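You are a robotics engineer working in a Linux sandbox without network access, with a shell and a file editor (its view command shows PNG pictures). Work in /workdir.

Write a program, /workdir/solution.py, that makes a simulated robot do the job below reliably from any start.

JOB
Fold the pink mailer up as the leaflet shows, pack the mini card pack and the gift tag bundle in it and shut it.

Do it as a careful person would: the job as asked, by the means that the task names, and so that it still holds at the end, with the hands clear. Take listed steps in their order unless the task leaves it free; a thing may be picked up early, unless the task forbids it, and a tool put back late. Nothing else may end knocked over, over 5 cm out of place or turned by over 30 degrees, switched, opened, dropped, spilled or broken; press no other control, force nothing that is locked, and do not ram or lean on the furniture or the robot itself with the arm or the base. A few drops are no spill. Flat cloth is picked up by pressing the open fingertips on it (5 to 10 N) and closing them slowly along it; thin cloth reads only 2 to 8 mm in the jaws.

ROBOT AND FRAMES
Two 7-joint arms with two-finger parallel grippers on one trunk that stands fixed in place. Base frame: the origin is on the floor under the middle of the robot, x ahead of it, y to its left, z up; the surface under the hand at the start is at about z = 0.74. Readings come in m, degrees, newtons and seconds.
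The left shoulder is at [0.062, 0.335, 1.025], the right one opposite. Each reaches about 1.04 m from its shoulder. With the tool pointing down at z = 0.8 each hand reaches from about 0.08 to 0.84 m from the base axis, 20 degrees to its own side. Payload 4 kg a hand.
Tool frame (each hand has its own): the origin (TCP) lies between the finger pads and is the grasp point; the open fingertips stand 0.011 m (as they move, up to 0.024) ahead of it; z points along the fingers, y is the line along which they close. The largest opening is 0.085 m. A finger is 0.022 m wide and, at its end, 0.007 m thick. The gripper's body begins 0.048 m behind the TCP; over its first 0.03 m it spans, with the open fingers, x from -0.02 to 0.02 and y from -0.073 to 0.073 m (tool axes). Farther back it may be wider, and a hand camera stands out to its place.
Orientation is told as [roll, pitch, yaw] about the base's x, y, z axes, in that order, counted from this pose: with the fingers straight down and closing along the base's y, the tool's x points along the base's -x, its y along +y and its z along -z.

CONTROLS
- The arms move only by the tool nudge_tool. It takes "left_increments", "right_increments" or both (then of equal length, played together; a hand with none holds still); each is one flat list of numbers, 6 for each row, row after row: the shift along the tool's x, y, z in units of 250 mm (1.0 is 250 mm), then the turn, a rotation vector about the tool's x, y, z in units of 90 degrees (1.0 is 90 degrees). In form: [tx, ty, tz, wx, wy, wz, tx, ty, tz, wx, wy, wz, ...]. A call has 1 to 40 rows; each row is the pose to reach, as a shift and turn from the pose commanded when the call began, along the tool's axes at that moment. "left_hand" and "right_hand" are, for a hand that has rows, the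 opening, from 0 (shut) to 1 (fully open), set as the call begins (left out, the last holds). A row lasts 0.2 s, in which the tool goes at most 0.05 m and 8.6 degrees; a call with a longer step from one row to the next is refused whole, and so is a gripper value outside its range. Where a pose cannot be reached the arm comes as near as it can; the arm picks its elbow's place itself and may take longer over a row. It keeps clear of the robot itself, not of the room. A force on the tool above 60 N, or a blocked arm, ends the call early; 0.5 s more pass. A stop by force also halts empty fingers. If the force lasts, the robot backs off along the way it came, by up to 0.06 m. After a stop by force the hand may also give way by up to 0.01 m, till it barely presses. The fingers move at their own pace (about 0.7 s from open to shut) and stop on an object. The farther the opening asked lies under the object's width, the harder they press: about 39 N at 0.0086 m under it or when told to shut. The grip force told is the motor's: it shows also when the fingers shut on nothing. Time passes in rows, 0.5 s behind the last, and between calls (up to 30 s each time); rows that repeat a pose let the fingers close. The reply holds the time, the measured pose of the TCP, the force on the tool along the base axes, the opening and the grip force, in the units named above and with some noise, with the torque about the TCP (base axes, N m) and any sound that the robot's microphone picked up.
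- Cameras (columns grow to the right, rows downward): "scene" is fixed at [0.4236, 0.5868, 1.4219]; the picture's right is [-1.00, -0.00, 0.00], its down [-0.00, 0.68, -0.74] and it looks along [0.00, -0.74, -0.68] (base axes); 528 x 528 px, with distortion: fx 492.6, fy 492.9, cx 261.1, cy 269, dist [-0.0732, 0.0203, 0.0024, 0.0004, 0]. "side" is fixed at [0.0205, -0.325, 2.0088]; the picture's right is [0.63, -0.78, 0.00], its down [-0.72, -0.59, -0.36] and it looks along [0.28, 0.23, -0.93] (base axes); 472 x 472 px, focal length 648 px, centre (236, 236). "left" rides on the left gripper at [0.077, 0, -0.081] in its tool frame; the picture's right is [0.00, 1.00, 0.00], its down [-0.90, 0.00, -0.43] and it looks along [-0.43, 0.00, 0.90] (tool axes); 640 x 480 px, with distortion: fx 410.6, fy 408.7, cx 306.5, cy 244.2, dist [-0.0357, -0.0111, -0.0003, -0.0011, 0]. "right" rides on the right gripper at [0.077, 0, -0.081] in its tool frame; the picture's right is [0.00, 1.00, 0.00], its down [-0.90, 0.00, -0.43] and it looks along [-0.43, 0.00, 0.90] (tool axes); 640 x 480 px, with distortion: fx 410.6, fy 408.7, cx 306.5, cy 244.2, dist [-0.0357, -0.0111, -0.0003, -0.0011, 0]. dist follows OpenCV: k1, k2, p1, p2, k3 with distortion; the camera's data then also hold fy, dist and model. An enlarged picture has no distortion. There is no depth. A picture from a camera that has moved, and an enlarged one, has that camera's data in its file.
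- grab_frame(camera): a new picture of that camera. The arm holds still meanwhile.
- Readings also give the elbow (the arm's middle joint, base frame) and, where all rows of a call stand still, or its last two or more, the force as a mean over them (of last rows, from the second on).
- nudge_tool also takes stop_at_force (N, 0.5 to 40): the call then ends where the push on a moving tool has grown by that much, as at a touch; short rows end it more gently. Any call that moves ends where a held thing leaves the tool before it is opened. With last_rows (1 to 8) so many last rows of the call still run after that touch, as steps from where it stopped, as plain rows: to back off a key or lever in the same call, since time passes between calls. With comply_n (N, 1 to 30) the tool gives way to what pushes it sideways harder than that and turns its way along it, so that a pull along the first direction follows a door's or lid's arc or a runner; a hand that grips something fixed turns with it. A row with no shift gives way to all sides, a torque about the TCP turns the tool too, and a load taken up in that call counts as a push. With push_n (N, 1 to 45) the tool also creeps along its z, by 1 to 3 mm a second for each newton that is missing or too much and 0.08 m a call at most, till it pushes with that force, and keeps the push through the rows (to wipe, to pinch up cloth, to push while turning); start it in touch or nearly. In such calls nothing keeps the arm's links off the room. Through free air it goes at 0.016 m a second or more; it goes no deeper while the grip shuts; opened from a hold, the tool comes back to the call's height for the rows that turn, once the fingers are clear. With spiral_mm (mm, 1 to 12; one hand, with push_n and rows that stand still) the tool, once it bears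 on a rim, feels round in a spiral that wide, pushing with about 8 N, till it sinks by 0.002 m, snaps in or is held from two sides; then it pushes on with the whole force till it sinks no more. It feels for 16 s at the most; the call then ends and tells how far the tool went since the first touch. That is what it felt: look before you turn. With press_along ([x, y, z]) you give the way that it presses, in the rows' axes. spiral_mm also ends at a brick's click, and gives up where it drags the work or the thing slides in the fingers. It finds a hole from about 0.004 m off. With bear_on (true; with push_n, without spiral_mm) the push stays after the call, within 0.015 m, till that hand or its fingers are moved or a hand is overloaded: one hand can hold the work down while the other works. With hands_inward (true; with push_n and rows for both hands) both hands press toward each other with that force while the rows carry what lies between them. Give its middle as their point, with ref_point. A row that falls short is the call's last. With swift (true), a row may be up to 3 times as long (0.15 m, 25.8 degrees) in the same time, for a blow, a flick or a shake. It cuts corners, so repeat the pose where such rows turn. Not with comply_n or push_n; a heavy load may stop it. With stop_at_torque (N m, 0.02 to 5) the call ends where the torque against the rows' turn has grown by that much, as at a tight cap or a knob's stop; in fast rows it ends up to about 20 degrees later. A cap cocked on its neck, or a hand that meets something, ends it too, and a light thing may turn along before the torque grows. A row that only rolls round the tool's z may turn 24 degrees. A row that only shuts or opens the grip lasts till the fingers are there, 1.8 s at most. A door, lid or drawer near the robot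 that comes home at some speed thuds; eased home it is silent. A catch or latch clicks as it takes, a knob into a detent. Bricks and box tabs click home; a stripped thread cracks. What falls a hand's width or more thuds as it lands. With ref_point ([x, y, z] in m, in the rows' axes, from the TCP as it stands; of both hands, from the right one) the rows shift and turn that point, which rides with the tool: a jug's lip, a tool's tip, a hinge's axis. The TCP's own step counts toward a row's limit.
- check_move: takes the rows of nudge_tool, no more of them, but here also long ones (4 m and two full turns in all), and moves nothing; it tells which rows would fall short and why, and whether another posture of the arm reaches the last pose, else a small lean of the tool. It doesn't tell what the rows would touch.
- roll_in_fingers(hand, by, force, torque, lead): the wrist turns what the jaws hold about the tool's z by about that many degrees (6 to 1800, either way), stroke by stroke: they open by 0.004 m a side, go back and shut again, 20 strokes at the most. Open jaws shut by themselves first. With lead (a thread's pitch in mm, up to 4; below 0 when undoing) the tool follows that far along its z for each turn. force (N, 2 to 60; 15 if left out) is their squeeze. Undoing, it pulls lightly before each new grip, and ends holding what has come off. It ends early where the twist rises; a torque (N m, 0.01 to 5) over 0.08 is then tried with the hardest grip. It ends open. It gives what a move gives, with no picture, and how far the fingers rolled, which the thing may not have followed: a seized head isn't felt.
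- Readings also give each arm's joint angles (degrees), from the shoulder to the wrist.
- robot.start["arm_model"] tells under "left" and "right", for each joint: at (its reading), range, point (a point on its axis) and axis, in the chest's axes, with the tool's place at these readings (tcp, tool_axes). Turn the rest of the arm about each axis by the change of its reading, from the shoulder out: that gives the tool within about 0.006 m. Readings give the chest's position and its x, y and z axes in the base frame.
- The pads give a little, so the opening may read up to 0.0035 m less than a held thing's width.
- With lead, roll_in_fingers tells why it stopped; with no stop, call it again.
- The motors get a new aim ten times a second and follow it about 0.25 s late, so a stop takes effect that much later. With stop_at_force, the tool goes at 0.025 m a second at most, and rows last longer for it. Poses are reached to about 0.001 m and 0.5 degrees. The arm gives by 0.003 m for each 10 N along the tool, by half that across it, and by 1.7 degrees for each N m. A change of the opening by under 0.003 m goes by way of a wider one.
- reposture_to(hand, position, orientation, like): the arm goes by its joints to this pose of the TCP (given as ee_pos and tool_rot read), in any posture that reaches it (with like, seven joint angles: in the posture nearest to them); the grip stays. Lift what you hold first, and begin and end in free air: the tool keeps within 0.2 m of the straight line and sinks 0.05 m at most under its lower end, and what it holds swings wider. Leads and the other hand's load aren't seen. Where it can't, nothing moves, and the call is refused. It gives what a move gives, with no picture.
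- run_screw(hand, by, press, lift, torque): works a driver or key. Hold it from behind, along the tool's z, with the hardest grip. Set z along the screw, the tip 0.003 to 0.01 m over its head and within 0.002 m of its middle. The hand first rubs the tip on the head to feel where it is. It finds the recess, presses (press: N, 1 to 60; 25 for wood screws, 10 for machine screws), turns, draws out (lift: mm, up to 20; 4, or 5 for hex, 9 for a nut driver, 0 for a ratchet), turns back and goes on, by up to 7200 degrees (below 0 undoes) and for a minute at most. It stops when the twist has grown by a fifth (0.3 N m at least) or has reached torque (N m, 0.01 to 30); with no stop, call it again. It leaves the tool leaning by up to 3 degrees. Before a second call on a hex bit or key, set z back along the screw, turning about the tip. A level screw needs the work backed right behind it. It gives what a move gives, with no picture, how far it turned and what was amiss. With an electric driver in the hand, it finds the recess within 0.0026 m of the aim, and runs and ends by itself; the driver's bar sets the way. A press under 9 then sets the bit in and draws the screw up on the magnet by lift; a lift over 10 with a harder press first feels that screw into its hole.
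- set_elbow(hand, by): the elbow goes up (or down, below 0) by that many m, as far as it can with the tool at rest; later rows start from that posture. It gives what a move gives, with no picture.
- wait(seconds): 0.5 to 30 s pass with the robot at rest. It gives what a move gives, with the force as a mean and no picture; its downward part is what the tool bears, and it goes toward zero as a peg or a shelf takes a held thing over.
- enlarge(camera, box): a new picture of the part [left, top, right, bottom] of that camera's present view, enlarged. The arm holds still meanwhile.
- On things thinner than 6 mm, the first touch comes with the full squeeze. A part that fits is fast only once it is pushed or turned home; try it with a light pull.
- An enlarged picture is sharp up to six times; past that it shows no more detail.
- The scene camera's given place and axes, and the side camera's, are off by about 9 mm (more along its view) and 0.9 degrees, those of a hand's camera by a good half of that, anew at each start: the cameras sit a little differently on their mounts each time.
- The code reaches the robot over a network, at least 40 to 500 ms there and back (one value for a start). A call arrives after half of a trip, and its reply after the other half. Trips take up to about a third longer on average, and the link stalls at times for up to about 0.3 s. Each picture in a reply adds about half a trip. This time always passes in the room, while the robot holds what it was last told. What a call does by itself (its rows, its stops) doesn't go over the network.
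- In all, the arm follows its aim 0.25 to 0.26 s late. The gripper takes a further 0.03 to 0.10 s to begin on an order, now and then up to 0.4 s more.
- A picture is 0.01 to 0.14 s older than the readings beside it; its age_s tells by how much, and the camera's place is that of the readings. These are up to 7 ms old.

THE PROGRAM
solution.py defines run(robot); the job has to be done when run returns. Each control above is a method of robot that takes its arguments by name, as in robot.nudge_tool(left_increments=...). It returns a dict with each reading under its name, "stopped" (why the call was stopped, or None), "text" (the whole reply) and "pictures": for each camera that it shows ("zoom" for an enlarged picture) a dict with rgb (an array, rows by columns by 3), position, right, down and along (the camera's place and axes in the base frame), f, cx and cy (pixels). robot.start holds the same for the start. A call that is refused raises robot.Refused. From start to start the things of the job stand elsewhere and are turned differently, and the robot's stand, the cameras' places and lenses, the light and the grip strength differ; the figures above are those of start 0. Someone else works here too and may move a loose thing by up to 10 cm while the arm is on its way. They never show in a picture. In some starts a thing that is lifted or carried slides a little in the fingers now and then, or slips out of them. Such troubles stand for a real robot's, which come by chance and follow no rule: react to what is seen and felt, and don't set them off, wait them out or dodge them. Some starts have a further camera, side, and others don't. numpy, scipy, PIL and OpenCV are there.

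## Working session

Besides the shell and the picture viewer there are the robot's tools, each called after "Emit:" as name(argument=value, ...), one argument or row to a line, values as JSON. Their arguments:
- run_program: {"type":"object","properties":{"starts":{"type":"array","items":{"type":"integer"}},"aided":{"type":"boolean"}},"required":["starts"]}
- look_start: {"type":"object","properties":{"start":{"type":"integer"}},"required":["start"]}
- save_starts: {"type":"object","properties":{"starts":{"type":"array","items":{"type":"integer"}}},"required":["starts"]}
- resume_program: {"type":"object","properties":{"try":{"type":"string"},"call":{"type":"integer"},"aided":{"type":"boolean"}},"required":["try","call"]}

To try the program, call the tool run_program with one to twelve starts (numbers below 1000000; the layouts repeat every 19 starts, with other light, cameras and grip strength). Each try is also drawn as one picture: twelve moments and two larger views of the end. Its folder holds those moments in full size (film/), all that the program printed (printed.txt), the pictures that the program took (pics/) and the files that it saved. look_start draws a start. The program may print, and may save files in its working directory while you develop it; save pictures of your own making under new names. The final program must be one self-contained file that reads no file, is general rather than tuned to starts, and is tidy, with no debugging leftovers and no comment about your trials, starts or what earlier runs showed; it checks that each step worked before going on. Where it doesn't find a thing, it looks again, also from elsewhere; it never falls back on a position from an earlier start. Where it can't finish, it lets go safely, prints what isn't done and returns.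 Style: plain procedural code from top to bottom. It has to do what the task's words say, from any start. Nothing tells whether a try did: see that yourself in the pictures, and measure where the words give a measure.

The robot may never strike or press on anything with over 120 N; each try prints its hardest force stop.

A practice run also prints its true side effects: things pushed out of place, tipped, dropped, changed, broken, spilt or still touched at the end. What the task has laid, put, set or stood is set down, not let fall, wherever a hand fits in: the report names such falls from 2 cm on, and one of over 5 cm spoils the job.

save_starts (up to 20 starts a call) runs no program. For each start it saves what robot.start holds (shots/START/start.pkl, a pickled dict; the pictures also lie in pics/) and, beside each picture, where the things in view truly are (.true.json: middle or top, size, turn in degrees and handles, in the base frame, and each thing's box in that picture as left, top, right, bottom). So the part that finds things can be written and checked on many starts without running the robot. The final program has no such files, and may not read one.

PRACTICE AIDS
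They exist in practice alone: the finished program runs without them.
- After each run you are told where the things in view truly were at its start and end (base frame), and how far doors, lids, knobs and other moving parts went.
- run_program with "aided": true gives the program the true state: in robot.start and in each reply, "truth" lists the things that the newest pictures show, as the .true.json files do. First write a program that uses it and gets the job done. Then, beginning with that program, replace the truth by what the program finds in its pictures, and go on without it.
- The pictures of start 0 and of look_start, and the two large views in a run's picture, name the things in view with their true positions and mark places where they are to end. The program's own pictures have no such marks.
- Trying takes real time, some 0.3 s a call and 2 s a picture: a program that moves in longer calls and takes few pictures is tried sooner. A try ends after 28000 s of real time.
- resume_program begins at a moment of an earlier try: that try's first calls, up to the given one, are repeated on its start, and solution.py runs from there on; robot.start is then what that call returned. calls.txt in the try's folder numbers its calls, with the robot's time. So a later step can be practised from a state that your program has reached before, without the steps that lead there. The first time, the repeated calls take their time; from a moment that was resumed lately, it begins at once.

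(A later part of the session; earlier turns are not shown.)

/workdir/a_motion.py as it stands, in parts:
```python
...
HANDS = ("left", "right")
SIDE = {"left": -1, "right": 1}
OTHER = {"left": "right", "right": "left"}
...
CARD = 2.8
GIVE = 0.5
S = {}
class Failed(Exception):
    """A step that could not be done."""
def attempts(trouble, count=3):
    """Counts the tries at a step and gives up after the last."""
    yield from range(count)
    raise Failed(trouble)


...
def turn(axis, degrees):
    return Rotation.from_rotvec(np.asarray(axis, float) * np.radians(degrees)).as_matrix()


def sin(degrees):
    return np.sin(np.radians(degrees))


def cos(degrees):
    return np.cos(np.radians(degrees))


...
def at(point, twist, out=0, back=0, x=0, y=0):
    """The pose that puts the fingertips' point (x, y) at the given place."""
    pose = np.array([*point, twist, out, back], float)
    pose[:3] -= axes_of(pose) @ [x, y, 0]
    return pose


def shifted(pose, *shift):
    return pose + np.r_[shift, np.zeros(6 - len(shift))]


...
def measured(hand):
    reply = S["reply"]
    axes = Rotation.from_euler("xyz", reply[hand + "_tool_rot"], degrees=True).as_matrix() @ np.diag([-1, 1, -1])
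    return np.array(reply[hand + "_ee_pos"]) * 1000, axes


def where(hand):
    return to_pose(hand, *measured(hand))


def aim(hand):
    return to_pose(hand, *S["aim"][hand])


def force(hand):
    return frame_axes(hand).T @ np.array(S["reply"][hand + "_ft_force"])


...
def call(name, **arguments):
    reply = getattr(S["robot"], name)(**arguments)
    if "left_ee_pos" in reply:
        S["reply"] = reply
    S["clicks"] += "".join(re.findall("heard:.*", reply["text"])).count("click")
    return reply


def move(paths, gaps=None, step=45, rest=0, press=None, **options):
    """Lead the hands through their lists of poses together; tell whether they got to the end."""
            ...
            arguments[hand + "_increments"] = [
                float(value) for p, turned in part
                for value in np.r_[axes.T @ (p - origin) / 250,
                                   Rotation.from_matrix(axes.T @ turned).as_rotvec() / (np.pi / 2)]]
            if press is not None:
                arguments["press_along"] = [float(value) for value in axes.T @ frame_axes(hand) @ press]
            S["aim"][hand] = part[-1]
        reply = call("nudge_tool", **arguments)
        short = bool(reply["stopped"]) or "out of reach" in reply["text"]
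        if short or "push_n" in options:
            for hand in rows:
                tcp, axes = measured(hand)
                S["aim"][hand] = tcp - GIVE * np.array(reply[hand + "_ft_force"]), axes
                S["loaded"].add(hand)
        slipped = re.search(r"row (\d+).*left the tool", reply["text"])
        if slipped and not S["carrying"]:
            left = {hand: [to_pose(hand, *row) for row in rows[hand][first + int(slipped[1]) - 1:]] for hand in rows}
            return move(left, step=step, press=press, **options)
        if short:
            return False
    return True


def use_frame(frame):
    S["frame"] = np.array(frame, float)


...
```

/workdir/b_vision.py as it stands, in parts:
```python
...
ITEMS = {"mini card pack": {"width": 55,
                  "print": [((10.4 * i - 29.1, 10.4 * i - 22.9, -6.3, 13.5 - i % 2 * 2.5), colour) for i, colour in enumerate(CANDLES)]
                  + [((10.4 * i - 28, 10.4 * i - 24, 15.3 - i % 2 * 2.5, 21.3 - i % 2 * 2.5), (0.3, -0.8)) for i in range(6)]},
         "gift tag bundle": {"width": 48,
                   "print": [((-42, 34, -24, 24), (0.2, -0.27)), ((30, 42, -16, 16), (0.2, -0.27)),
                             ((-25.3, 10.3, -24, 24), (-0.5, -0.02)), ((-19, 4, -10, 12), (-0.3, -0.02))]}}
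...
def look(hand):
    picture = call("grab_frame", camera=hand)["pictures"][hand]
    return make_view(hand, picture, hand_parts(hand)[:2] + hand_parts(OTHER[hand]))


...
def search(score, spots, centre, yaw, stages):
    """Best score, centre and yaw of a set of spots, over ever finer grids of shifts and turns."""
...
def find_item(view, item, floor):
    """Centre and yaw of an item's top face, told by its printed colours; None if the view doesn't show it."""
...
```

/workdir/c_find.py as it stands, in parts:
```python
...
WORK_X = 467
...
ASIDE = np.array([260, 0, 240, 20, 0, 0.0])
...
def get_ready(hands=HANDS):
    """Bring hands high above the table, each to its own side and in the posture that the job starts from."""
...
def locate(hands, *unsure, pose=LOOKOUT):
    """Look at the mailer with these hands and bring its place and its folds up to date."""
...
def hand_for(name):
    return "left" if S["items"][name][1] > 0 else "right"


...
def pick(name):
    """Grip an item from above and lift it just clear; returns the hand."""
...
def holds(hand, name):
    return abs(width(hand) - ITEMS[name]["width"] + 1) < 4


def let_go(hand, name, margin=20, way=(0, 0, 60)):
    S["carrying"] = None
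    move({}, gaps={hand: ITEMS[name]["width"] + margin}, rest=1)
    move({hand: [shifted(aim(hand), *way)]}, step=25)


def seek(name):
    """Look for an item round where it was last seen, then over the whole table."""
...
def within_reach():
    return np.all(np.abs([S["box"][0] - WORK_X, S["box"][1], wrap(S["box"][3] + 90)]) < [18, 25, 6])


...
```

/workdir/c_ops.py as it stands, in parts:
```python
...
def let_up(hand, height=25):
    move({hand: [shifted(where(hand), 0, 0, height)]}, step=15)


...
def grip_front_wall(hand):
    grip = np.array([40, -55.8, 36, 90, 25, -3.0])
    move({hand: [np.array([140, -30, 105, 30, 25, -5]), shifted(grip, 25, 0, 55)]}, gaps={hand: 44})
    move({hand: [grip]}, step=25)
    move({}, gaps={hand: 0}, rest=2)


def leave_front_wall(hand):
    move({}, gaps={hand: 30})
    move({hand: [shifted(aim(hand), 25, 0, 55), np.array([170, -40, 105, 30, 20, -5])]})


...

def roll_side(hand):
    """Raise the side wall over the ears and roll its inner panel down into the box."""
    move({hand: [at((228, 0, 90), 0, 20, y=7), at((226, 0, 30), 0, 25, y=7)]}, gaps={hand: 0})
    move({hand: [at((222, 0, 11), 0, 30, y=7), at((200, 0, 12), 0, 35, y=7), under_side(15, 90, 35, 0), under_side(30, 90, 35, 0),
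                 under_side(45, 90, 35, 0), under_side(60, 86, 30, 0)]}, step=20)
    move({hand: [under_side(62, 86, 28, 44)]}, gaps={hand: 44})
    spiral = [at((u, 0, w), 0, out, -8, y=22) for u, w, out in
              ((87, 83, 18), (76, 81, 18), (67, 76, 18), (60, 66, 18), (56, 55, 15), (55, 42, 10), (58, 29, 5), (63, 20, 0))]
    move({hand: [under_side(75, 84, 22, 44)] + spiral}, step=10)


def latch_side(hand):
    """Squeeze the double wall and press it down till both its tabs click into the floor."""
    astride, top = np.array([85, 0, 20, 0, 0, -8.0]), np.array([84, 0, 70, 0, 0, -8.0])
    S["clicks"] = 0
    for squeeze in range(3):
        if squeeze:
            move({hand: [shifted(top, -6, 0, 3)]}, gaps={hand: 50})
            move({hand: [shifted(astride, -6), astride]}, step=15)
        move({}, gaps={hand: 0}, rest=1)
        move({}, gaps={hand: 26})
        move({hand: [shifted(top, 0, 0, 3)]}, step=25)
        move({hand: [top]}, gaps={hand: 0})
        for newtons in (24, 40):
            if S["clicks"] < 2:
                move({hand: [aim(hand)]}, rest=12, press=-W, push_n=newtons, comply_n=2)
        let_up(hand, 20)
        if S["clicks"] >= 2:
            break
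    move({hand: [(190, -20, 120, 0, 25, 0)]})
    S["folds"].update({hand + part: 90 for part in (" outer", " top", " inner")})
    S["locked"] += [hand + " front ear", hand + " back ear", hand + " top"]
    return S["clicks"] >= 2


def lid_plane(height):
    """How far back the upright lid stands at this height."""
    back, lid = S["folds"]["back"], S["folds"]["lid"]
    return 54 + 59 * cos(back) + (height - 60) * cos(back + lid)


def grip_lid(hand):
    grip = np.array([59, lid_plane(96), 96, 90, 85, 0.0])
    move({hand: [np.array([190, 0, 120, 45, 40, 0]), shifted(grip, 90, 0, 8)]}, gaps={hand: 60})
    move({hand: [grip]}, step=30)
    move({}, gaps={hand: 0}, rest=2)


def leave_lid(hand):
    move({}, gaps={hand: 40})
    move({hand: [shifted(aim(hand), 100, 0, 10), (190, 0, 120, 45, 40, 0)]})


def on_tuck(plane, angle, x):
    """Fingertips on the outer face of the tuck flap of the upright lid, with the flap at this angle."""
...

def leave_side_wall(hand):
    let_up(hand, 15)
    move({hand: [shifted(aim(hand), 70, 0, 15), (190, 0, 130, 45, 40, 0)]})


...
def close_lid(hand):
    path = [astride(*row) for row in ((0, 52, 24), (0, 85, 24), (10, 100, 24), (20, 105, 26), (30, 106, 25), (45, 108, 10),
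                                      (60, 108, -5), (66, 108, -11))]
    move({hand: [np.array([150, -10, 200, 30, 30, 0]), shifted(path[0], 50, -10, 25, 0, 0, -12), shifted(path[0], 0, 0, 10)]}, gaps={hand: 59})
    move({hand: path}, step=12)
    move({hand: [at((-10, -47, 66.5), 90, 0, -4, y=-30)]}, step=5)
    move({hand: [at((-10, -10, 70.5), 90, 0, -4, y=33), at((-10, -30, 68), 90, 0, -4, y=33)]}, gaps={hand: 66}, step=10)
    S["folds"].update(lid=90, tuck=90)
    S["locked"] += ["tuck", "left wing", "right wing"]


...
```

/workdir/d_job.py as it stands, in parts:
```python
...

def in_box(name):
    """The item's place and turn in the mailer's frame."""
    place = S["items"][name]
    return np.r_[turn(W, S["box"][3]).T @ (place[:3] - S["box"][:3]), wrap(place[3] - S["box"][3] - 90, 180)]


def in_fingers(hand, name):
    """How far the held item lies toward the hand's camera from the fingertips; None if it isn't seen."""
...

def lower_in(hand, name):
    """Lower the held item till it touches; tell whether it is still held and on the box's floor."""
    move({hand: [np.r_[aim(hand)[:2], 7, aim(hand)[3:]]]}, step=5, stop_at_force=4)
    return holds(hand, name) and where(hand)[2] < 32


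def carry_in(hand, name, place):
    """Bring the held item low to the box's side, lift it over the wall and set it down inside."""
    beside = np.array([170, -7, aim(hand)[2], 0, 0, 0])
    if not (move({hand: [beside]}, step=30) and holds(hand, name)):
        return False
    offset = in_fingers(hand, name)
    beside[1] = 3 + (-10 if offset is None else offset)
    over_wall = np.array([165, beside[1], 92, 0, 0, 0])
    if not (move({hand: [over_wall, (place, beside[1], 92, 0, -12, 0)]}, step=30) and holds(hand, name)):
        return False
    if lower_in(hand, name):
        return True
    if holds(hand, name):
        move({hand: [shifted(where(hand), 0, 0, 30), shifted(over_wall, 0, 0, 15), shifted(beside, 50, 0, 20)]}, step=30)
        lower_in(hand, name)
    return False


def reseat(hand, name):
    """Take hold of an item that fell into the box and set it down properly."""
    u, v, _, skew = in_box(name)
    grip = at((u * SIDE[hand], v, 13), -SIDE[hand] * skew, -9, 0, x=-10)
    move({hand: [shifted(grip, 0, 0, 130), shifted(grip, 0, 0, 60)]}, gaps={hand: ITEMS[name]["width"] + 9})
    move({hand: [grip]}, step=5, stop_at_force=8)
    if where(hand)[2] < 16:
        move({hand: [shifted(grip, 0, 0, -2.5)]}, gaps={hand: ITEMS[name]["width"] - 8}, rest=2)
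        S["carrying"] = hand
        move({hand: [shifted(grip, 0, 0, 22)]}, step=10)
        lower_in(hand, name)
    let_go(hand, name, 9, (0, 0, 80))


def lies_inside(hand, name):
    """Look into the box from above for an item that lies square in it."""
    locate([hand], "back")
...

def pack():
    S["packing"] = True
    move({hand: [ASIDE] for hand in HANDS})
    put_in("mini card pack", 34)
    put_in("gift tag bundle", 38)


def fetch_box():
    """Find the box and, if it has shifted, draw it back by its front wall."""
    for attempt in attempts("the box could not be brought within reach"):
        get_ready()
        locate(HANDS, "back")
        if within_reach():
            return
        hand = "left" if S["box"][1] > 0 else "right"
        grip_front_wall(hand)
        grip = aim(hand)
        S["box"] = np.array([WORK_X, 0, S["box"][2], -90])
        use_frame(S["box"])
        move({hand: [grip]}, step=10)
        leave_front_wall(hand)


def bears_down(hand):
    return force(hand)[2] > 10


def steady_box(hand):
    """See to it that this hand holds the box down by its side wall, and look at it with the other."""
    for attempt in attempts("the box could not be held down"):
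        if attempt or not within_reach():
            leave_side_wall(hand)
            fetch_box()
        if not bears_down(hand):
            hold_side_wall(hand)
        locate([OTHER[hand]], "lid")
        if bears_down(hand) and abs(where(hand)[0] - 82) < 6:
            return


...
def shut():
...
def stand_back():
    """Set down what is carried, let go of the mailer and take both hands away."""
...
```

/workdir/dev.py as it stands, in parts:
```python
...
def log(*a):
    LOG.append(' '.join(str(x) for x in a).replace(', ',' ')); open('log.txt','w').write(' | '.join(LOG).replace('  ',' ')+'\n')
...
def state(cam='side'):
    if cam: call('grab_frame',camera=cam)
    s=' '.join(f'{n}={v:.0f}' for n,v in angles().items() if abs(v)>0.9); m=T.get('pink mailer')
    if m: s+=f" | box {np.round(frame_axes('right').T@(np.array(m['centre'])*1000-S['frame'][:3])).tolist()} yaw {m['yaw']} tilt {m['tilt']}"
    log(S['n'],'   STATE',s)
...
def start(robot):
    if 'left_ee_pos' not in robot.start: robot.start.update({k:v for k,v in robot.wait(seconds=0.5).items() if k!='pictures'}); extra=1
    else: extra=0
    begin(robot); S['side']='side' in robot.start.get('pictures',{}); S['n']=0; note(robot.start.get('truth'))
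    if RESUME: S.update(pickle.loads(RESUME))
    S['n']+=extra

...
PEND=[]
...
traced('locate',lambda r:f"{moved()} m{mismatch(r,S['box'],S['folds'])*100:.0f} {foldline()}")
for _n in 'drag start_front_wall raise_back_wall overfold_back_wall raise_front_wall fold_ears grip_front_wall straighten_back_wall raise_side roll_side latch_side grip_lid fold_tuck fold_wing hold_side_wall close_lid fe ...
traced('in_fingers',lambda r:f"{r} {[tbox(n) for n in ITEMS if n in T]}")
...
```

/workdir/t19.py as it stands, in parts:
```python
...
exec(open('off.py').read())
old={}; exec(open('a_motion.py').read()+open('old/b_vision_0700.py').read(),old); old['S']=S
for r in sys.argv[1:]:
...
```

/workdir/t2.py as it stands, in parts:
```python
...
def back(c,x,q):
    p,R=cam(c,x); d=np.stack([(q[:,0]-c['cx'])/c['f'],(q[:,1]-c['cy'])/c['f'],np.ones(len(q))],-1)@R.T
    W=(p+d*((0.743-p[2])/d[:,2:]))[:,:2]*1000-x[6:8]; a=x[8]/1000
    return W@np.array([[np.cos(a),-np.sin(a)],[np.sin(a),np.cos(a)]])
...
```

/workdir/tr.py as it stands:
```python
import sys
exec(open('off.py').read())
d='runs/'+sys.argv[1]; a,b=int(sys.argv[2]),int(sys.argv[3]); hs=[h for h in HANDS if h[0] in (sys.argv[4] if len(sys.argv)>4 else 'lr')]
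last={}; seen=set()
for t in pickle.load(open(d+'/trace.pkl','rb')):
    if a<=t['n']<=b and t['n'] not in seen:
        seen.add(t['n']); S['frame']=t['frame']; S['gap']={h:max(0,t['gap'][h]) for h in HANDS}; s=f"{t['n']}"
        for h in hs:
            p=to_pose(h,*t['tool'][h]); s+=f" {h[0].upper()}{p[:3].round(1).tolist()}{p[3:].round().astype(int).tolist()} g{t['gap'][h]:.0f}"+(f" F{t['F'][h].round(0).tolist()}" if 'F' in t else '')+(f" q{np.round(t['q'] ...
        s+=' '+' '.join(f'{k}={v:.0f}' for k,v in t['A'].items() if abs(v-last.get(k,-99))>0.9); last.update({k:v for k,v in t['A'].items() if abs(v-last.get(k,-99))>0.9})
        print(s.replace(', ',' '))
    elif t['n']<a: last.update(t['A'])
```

```bash
cd /workdir; mkdir -p old/v3; cp [a-d]_*.py dev.py old/v3/; python3 - <<'EOF'
def sub(f,a,b):
    s=open(f).read(); assert s.count(a)==1,(f,a,s.count(a)); open(f,'w').write(s.replace(a,b))
def between(f,a,b,new):
    s=open(f).read(); i=s.index(a); j=s.index(b,i+1); open(f,'w').write(s[:i]+new+s[j:])

between('a_motion.py','        short = bool(','        if slipped and not','''        short = bool(reply["stopped"]) or "out of reach" in reply["text"]
        slipped = re.search(r"row (\\d+).*left the tool", reply["text"])
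        if short or "push_n" in options:
            for hand in HANDS if slipped else rows:
                tcp, axes = measured(hand)
                S["aim"][hand] = tcp - GIVE * np.array(reply[hand + "_ft_force"]), axes
                S["loaded"].add(hand)
''')

between('c_ops.py','def latch_side(hand):','def lid_plane','''def crease_strip(hand):
    """Press on the top of a side wall that has sprung open, so that its top strip takes the fold."""
    path = [(88.3 + radius * cos(54), 0, 1.4 + radius * sin(54), 90, 36, -8) for radius in (100, 72, 49)]
    move({hand: [(150, 0, 130, 45, 25, 0)] + path[:2]}, gaps={hand: 0})
    move({hand: path[2:]}, step=6)
    call("wait", seconds=8)
    move({hand: [path[0], (165, 0, 125, 0, 35, -8)]})


def on_side(angle, radius, out, gap):
    """The outer finger's pad on the side wall, which is raised to this angle."""
    return at((88.3 + radius * cos(angle) + 1.4 * sin(angle), 0, 1.4 + radius * sin(angle) - 1.4 * cos(angle)),
              0, out, -8, y=-gap / 2)


def roll_side_again(hand):
    """Raise a sprung side wall with the outer finger and roll its inner panel down with the other."""
    move({hand: [on_side(32, 75, 40, 60)]}, gaps={hand: 60})
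    move({hand: [on_side(*row, 60) for row in ((40, 50, 45), (60, 45, 50), (75, 45, 55), (90, 45, 55))]}, step=15)
    move({hand: [on_side(90, 43, 55, 40)]}, gaps={hand: 40})
    move({hand: [on_side(*row, 40) for row in ((90, 34, 52), (90, 27, 40), (90, 21, 25), (89, 18, 10))]
          + [(85, 0, 20, 0, 0, -8)]}, step=10)


def latch_side(hand):
    """Squeeze the double wall and press it down; tell whether both its tabs have clicked into the floor."""
    top = np.array([84, 0, 70, 0, 0, -8.0])
    move({}, gaps={hand: 0}, rest=1)
    move({}, gaps={hand: 26})
    move({hand: [shifted(top, 0, 0, 3)]}, step=25)
    move({hand: [top]}, gaps={hand: 0})
    for newtons in (24, 40):
        if S["clicks"] < 2:
            move({hand: [aim(hand)]}, rest=12, press=-W, push_n=newtons, comply_n=2)
    let_up(hand, 20)
    return S["clicks"] >= 2


''')
sub('c_ops.py','''def leave_side_wall(hand):''','''def bears_down(hand):
    return force(hand)[2] > 10


def leave_side_wall(hand):''')
sub('c_ops.py','''step=5)
    move({hand: [at((-10, -10, 70.5)''','''step=5)
    if not bears_down(OTHER[hand]):
        move({OTHER[hand]: [aim(OTHER[hand])]}, rest=7, press=-W, push_n=36, comply_n=2)
    move({hand: [at((-10, -10, 70.5)''')
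sub('d_job.py','''def bears_down(hand):
    return force(hand)[2] > 10


''','')
between('d_job.py','    roll_side(hand)\n','def in_box','''    S["clicks"] = 0
    for attempt in attempts("the %s side did not latch" % hand, 5):
        if attempt:
            crease_strip(hand)
            roll_side_again(hand)
        else:
            roll_side(hand)
        if latch_side(hand):
            break
    move({hand: [(190, -20, 120, 0, 25, 0)]})
    S["folds"].update({hand + part: 90 for part in (" outer", " top", " inner")})
    S["locked"] += [hand + " front ear", hand + " back ear", hand + " top"]
    leave_front_wall(OTHER[hand])
    get_ready()
    locate(HANDS, hand + " outer", hand + " inner")
    if S["folds"][hand + " outer"] < 84:
        raise Failed("the %s side did not stay up" % hand)
    S["folds"].update({hand + " outer": 90, hand + " inner": 88})
    S["locked"] += [hand + " outer", hand + " inner"]


def draw_box(hand, y):
    """Draw the box by its front wall to this place across the table."""
    grip_front_wall(hand)
    grip = aim(hand)
    S["box"] = np.array([WORK_X, y, S["box"][2], -90])
    use_frame(S["box"])
    move({hand: [grip]}, step=10)
    leave_front_wall(hand)


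def fetch_box():
    """Find the box and, if it has shifted, draw it back."""
    for attempt in attempts("the box could not be brought within reach"):
        get_ready()
        locate(HANDS, "back")
        if within_reach():
            return
        draw_box("left" if S["box"][1] > 0 else "right", 0)


''')
between('d_job.py','def fetch_box():\n    """Find the box and, if it has shifted, draw it back by','def steady_box','')
between('d_job.py','def lower_in(','def pack():','''def lower_in(hand, name):
    """Lower the held item till it lies flat; tell whether it is still held and on the box's floor."""
    bottom = np.r_[aim(hand)[:2], 7, aim(hand)[3:]]
    move({hand: [bottom]}, step=5, stop_at_force=4)
    if holds(hand, name) and 23 < where(hand)[2] < 52:
        move({hand: [bottom]}, gaps={hand: ITEMS[name]["width"] - 3}, step=5, stop_at_force=10)
    return holds(hand, name) and where(hand)[2] < 30


def carry_in(hand, name, place):
    """Bring the held item low to the box's side, lift it over the wall and set it down inside."""
    if not (move({hand: [(170, -7, aim(hand)[2], 0, 0, 0)]}, step=30) and holds(hand, name)):
        return False
    offset = in_fingers(hand, name)
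    v = 3 + (-10 if offset is None else offset)
    if not (move({hand: [(165, v, 92, 0, 0, 0), (place, v, 92, 0, -12, 0)]}, step=30) and holds(hand, name)):
        return False
    if lower_in(hand, name):
        return True
    if holds(hand, name):
        move({hand: [(place, v, 125, 0, -12, 0), (190, v, 125, 0, 0, 0), (260, v, 55, 0, 0, 0)]},
             gaps={hand: ITEMS[name]["width"] - 8}, step=30)
        lower_in(hand, name)
    return False


def reseat(hand, name, place):
    """Take hold of an item that fell into the box and set it down properly."""
    u, v, _, skew = in_box(name)
    grip = at((u * SIDE[hand], v, 13), -SIDE[hand] * np.clip(skew, -40, 40), -9, 0, x=-10)
    move({hand: [shifted(grip, 0, 0, 130), shifted(grip, 0, 0, 60)]}, gaps={hand: ITEMS[name]["width"] + 9})
    move({hand: [grip]}, step=5, stop_at_force=8)
    if where(hand)[2] < 16:
        move({hand: [shifted(grip, 0, 0, -2.5)]}, gaps={hand: ITEMS[name]["width"] - 8}, rest=2)
        S["carrying"] = hand
        move({hand: [shifted(grip, 0, 0, 22), (place, -7, 35, 0, -9, 0)]}, step=10)
        lower_in(hand, name)
    let_go(hand, name, 9, (0, 0, 80))


def lies_inside(hand, name):
    """Look into the box from above for an item that lies within its walls."""
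    locate([hand], "back")
    move({hand: [(40, -25, 150, 0, 0, 0)]}, rest=1)
    seen = find_item(look(hand), ITEMS[name], S["box"][2] + CARD)
    if seen is None:
        return False
    S["items"][name] = seen
    u, v, _, skew = in_box(name)
    return np.all(np.abs([u, v]) + np.abs(turn(W, skew)[:2, :2]) @ [ITEMS[name]["width"] / 2, 42] < [85, 58])


def make_room(name):
    """Where an item lies close by the box, draw the box away from it."""
    hand = hand_for(name)
    if abs(in_box(name)[0]) < 240:
        locate([OTHER[hand]], "back")
        draw_box(OTHER[hand], np.clip(S["items"][name][1] + 250 * SIDE[hand], -150, 150))
        move({OTHER[hand]: [ASIDE]})


def put_in(name, place):
    """Put an item into the open box, this far to its hand's side of the middle."""
    for attempt in attempts("the %s could not be put into the box" % name, 6):
        make_room(name)
        hand = pick(name)
        locate([OTHER[hand]], "back")
        move({OTHER[hand]: [ASIDE]})
        set_down = carry_in(hand, name, place)
        let_go(hand, name, 9, (0, 0, 80))
        inside = lies_inside(hand, name)
        if inside and not set_down:
            reseat(hand, name, place)
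            inside = lies_inside(hand, name)
        move({hand: [ASIDE]})
        if inside:
            return
        seek(name)


''')
sub('c_find.py','''    return "left" if S["items"][name][1] > 0 else "right"''','''    middle = S["box"][1] if S["packing"] else 0
    return "left" if S["items"][name][1] > middle else "right"''')
sub('dev.py','raise_side roll_side latch_side','raise_side roll_side crease_strip draw_box latch_side')
EOF
grep -n "^def " d_job.py | tr '\n' ' '; python3 tr.py 051_start3 232 256 lr | cut -c1-150
```

```text
5:def lay_out(): 16:def fold_back_wall(): 38:def fold_front_wall(): 47:def ears_in(hand): 52:def fold_all_ears(): 68:def fold_side(hand): 96:def draw_box(hand, y): 106:def fetch_box(): 116:def in_box(name): 122:def in_fingers(hand, name): 131:def lower_in(hand, name): 140:def carry_in(hand, name, place): 157:def reseat(hand, name, place): 171:def lies_inside(hand, name): 183:def make_room(name): 192:def put_in(name, place): 211:def pack(): 218:def steady_box(hand): 231:def fold_tuck_flap(): 244:def fold_lid_wing(hand): 254:def shut(): 269:def stand_back(): 278:def job(): 232 L[229.5 430.1 290.0][0 0 0] g30 F[0.0 -0.0 -0.0] R[229.5 430.4 290.7][0 0 0] g0 F[0.0 -1.0 0.0] 
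233 L[174.8 34.8 185.7][12 22 14] g85 F[-1.0 0.0 -0.0] R[175.1 34.6 185.2][12 22 14] g85 F[1.0 -1.0 1.0] 
234 L[174.8 34.8 185.7][12 22 14] g85 F[-1.0 0.0 -0.0] R[175.1 34.6 185.2][12 22 14] g85 F[1.0 -1.0 1.0] 
235 L[174.8 34.8 185.7][12 22 14] g85 F[-1.0 0.0 -0.0] R[175.1 34.6 185.2][12 22 14] g85 F[1.0 -1.0 1.0] 
236 L[260.3 -0.2 240.7][20 0 0] g85 F[-0.0 -0.0 -0.0] R[260.6 -1.6 239.1][20 0 0] g85 F[-0.0 1.0 1.0] 
237 L[385.4 358.1 123.5][47 0 0] g85 F[-0.0 -0.0 -1.0] R[259.7 449.7 239.0][19 0 0] g85 F[-1.0 1.0 -0.0] 
238 L[385.4 358.1 123.5][47 0 0] g85 F[-0.0 -0.0 -1.0] R[259.7 449.7 239.0][19 0 0] g85 F[-1.0 1.0 -0.0] 
239 L[384.5 356.9 29.6][47 0 0] g81 F[0.0 1.0 0.0] R[259.9 449.6 239.0][19 0 0] g85 F[-0.0 0.0 -0.0] 
240 L[384.9 357.2 7.4][47 0 0] g81 F[0.0 1.0 -1.0] R[259.8 449.6 238.9][19 0 0] g85 F[1.0 -1.0 1.0] 
241 L[384.8 356.6 9.2][47 0 0] g54 F[1.0 -0.0 -0.0] R[259.8 449.6 238.9][19 0 0] g85 F[-0.0 -0.0 -0.0] 
242 L[384.9 356.5 20.8][47 0 0] g54 F[0.0 0.0 -0.0] R[259.8 449.7 238.9][19 0 0] g85 F[1.0 1.0 0.0] 
243 L[33.2 -6.2 93.2][0 -12 0] g54 F[-1.0 0.0 -0.0] R[260.4 -1.4 239.0][20 0 0] g85 F[0.0 0.0 0.0] 
244 L[33.2 -6.2 93.2][0 -12 0] g54 F[-1.0 0.0 -0.0] R[260.4 -1.4 239.0][20 0 0] g85 F[0.0 0.0 0.0] 
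245 L[33.4 -6.7 93.1][0 -12 0] g54 F[0.0 -0.0 -1.0] R[260.5 -1.4 238.9][20 0 0] g85 F[1.0 1.0 0.0] 
246 L[33.9 -6.8 14.6][0 -12 0] g54 F[-0.0 -1.0 -0.0] R[260.5 -1.4 238.9][20 0 0] g85 F[0.0 1.0 -0.0] 
247 L[34.2 -6.8 14.0][0 -12 0] g65 F[1.0 1.0 0.0] R[260.5 -1.4 238.9][20 0 0] g85 F[0.0 -2.0 0.0] 
248 L[35.2 -6.8 93.4][0 -12 0] g65 F[-0.0 0.0 0.0] R[260.5 -1.3 238.9][20 0 0] g85 F[-0.0 -1.0 -0.0] 
249 L[40.0 -25.0 150.5][0 0 0] g85 F[1.0 -1.0 -0.0] R[260.2 -1.4 239.0][20 0 0] g85 F[1.0 -0.0 0.0] 
250 L[40.0 -25.0 150.5][0 0 0] g85 F[1.0 -1.0 -0.0] R[260.2 -1.4 239.0][20 0 0] g85 F[1.0 -0.0 0.0] 
251 L[260.9 -0.6 238.8][20 0 0] g85 F[0.0 -1.0 -0.0] R[260.5 -1.3 238.9][20 0 0] g85 F[0.0 0.0 0.0] 
252 L[260.6 442.1 238.8][21 0 0] g85 F[-1.0 1.0 0.0] R[385.1 456.3 122.7][111 0 0] g85 F[-0.0 0.0 0.0] 
253 L[260.6 442.1 238.8][21 0 0] g85 F[-1.0 1.0 0.0] R[385.1 456.3 122.7][111 0 0] g85 F[-0.0 0.0 0.0] 
254 L[260.7 442.0 238.8][21 0 0] g85 F[1.0 -1.0 0.0] R[387.8 451.7 28.0][108 0 0] g75 F[0.0 -1.0 0.0] 
255 L[260.6 442.1 238.8][21 0 0] g85 F[-0.0 -0.0 0.0] R[388.0 451.3 6.3][109 0 0] g75 F[1.0 0.0 0.0] 
256 L[260.6 442.1 238.8][21 0 0] g85 F[0.0 0.0 1.0] R[388.0 451.7 7.9][109 0 0] g49 F[-0.0 -0.0 -1.0] 
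```

```bash
cd /workdir; sed -i 's/return holds(hand, name) and where(hand)\[2\] < 30/return holds(hand, name) and where(hand)[2] < 42/' d_job.py; sed -i "s/tell whether it is still held and on the box's floor/tell whether it is still held and down in the box/" d_job.py; cat > e.py <<'EOF'
_ci=carry_in; CNT={}
def carry_in(hand,name,place):
    CNT[name]=CNT.get(name,0)+1
    if CNT[name]==1 and name.startswith('mini'):
        move({hand: [(170, -7, 22, 0, 0, 0),(125,-7,22,0,25,0)]}, step=30); move({hand:[(125,-7,12,0,25,0)]},step=5,stop_at_force=4)
        let_go(hand,name,9,(40,0,60)); return False
    if CNT[name]==1:
        move({hand: [(170, -7, 22, 0, 0, 0),(165,-7,92,0,0,0),(28,-7,92,18,0,0)]}, step=30)
        return False
    return _ci(hand,name,place)
def run(robot):
    start(robot); S['packing']=False; S['locked']+=['left outer','left inner','right outer','right inner']
    try:
        fetch_box(); pack(); shut(); log(*PEND,'DONE')
    except (Failed,robot.Refused) as e: log(*PEND,'FAILED',e); state('scene')
    stand_back(); state('left')
EOF
./mk 051_start3 235
```

```text
/workdir/runs/051_start3
```

Emit:
resume_program(
  try="051_start3",
  call=235,
  aided=true,
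)

```text
start 3: the program ran to its end; ended at 768 s after 177 calls; force stops 0; side effects: order tags was dropped, not set down; gift tag bundle was let fall 6 cm into its place; picture: runs/069_start3/film.png
truly, at the start (base frame, m): pink mailer middle [0.478, -0.097, 0.741], turned -58.0 degrees; mini card pack middle [0.358, 0.314, 0.749], turned -133.0 degrees; pink mailer inside top [0.482, -0.095, 0.743], turned -58.0 degrees; gift tag bundle middle [0.46, -0.333, 0.749], turned -111.0 degrees; pink mailer left lid wing middle [0.565, 0.076, 0.741], turned to 0.0 degrees (shut 90.0, open 0.0); pink mailer left back ear middle [0.489, 0.039, 0.741], turned to 0.0 degrees (shut 90.0, open 0.0); pink mailer lid middle [0.618, -0.008, 0.741], turned to -0.0 degrees (shut 90.0, open 0.0); pink mailer back wall middle [0.549, -0.052, 0.741], turned to -0.0 degrees (shut 90.0, open 0.0); pink mailer left outer wall middle [0.415, 0.003, 0.741], turned to -0.0 degrees (shut 90.0, open 0.0); pink mailer left wall top middle [0.397, 0.031, 0.741], turned to 0.0 degrees (shut 90.0, open 0.0); pink mailer left inner wall middle [0.38, 0.058, 0.741], turned to 0.0 degrees (shut 90.0, open 0.0); pink mailer tuck flap middle [0.684, 0.034, 0.741], turned to -0.0 degrees (shut 90.0, open 0.0); pink mailer right front ear middle [0.467, -0.232, 0.741], turned to -0.0 degrees (shut 90.0, open 0.0); pink mailer right outer wall middle [0.542, -0.196, 0.741], turned to -0.0 degrees (shut 90.0, open 0.0); pink mailer right wall top middle [0.559, -0.224, 0.741], turned to 0.0 degrees (shut 90.0, open 0.0); pink mailer right inner wall middle [0.577, -0.251, 0.741], turned to 0.0 degrees (shut 90.0, open 0.0)
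truly, at the end (base frame, m): pink mailer middle [0.469, -0.006, 0.741], turned -91.0 degrees; mini card pack middle [0.47, 0.031, 0.752], turned 0.0 degrees; pink mailer inside top [0.473, -0.006, 0.743], turned -91.0 degrees; gift tag bundle middle [0.467, -0.037, 0.752], turned -19.0 degrees; pink mailer right wall top middle [0.468, -0.091, 0.8], turned to 93.4 degrees (shut 90.0, open 0.0); pink mailer left wall top middle [0.471, 0.08, 0.8], turned to 90.7 degrees (shut 90.0, open 0.0); pink mailer right front ear middle [0.436, -0.09, 0.771], turned to 89.5 degrees (shut 90.0, open 0.0); pink mailer right outer wall middle [0.468, -0.094, 0.771], turned to 89.5 degrees (shut 90.0, open 0.0); pink mailer right lid wing middle [0.469, -0.082, 0.777], turned to 91.9 degrees (shut 90.0, open 0.0); pink mailer right inner wall middle [0.468, -0.087, 0.771], turned to 85.9 degrees (shut 90.0, open 0.0); pink mailer left front ear middle [0.439, 0.08, 0.771], turned to 89.4 degrees (shut 90.0, open 0.0); pink mailer left outer wall middle [0.471, 0.083, 0.771], turned to 89.5 degrees (shut 90.0, open 0.0); pink mailer left lid wing middle [0.472, 0.07, 0.777], turned to 92.9 degrees (shut 90.0, open 0.0); pink mailer right back ear middle [0.497, -0.091, 0.769], turned to 89.5 degrees (shut 90.0, open 0.0); pink mailer left inner wall middle [0.471, 0.076, 0.771], turned to 88.6 degrees (shut 90.0, open 0.0); pink mailer lid middle [0.47, -0.006, 0.798], turned to 91.2 degrees (shut 90.0, open 0.0)
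truly, parts that move: pink mailer left lid wing turns from 90 (shut) to 0 (open) degrees: 0 at the start, 0 to 162.3 on the way, 92.9 at the end; pink mailer left back ear turns from 90 (shut) to 0 (open) degrees: 0 at the start, 0 to 90.3 on the way, 89.5 at the end; pink mailer lid turns from 90 (shut) to 0 (open) degrees: -0 at the start, -6.1 to 91.3 on the way, 91.2 at the end; pink mailer back wall turns from 90 (shut) to 0 (open) degrees: -0 at the start, -0 to 91.3 on the way, 91.3 at the end; pink mailer left outer wall turns from 90 (shut) to 0 (open) degrees: -0 at the start, -0 to 90.5 on the way, 89.5 at the end; pink mailer left wall top turns from 90 (shut) to 0 (open) degrees: 0 at the start, 0 to 91.7 on the way, 90.7 at the end; pink mailer left inner wall turns from 90 (shut) to 0 (open) degrees: 0 at the start, 0 to 88.8 on the way, 88.6 at the end; pink mailer tuck flap turns from 90 (shut) to 0 (open) degrees: -0 at the start, -0 to 102.4 on the way, 88.3 at the end
```

```bash
cd /workdir; ./lg 1 | cut -c1-2600
```

```text
13:05:28
runs/069_start3
>@241 box[447 -3 -89] err[-0.6 1.2 -0.5] m3 F=87 B=85 | grfrwa.r drbo.r >@253 box[466 -1 -91] err[-0.9 1.5 -0.4] m4 | febo pick@260 w54.5 [386 355 22 48] | >@262 box[466 0 -91] err[-1.2 1.6 -0.3] m4 | >@271 box[466 0 -91] err[-1.0 1.7 -0.5] m5 | lies_inside@273 False [([-126 2 21 -90] [-125 4 18 90 0])] | seek@276 [[470 125 179] [458 -385 -111]] | >@278 box[466 0 -91] err[-1.1 1.4 -0.3] m4 | grfrwa.r drbo.r pick@291 w54.4 [123 481 20 179] | >@293 box[466 -125 -91] err[-0.9 1.6 -0.5] m4 | in_fingers@296 -9.655759574116786 [[-170 4 31 -90 0] [274 -9 18 -19 0]] | >@302 box[466 -126 -91] err[-0.8 1.2 -0.1] m4 | lies_inside@304 True [([-35 3 21 -89] [-35 3 21 -89 0])] | pick@311 w47.8 [388 452 21 111] | >@313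 m4 |  ! 316 ['heard: thud'] | >@319 box[466 -126 -91] err[-1.3 1.4 -0.2] m4 | lies_inside@321 True [([-35 4 21 -89] [-35 4 21 -89 0]) ([32 -1 21 72] [32 2 21 72 0])] | re.r >@327 box[466 -126 -91] err[-1.1 1.2 -0.2] m4 | lies_inside@329 True [([-35 4 21 -89] [-35 3 21 -89 0]) ([32 -1 21 71] [32 2 21 72 0])] | >@335 box[466 -126 -91] err[-0.7 1.3 -0.6] m4 | grfrwa.r drbo.r >@347 box[467 -1 -91] err[-0.9 1.4 -0.4] m4 | febo grli.l >@352 box[467 -3 -92] err[-0.9 1.7 0.0] m5 B=88/85 lid=-0/5 | fotu.r >@361 box[468 -3 -91] err[-1.0 1.9 -0.3] m6 B=85 tuck=51 | hosiwa.l >@366 box[468 -4 -91] err[-1.1 1.4 -0.3] m5 | fowi.r >@375 box[468 -4 -91] err[-1.2 1.5 -0.2] m5 B=87 Rw=92 | hosiwa.r >@380 box[469 -5 -91] err[-0.4 1.3 -0.2] m5 | fowi.l >@389 box[468 -4 -91] err[-1.0 1.3 -0.3] m5 Lw=94 | hosiwa.r >@394 box[468 -4 -91] err[-0.6 1.7 -0.4] m6 | clli.l press_lid@402 True | >@407 box[468 -3 -91] err[-1.0 2.8 -0.1] m6 B=90 lid=108/91 | DONE | 412  STATE lid=91 Lfe=89 Lo=90 Lt=91 Li=89 Lw=93 Rfe=90 Rbe=90 Ro=90 Rt=93 Ri=86 Rw=92 | box [6.0 469.0 1.0] yaw -91.0 tilt 0
```

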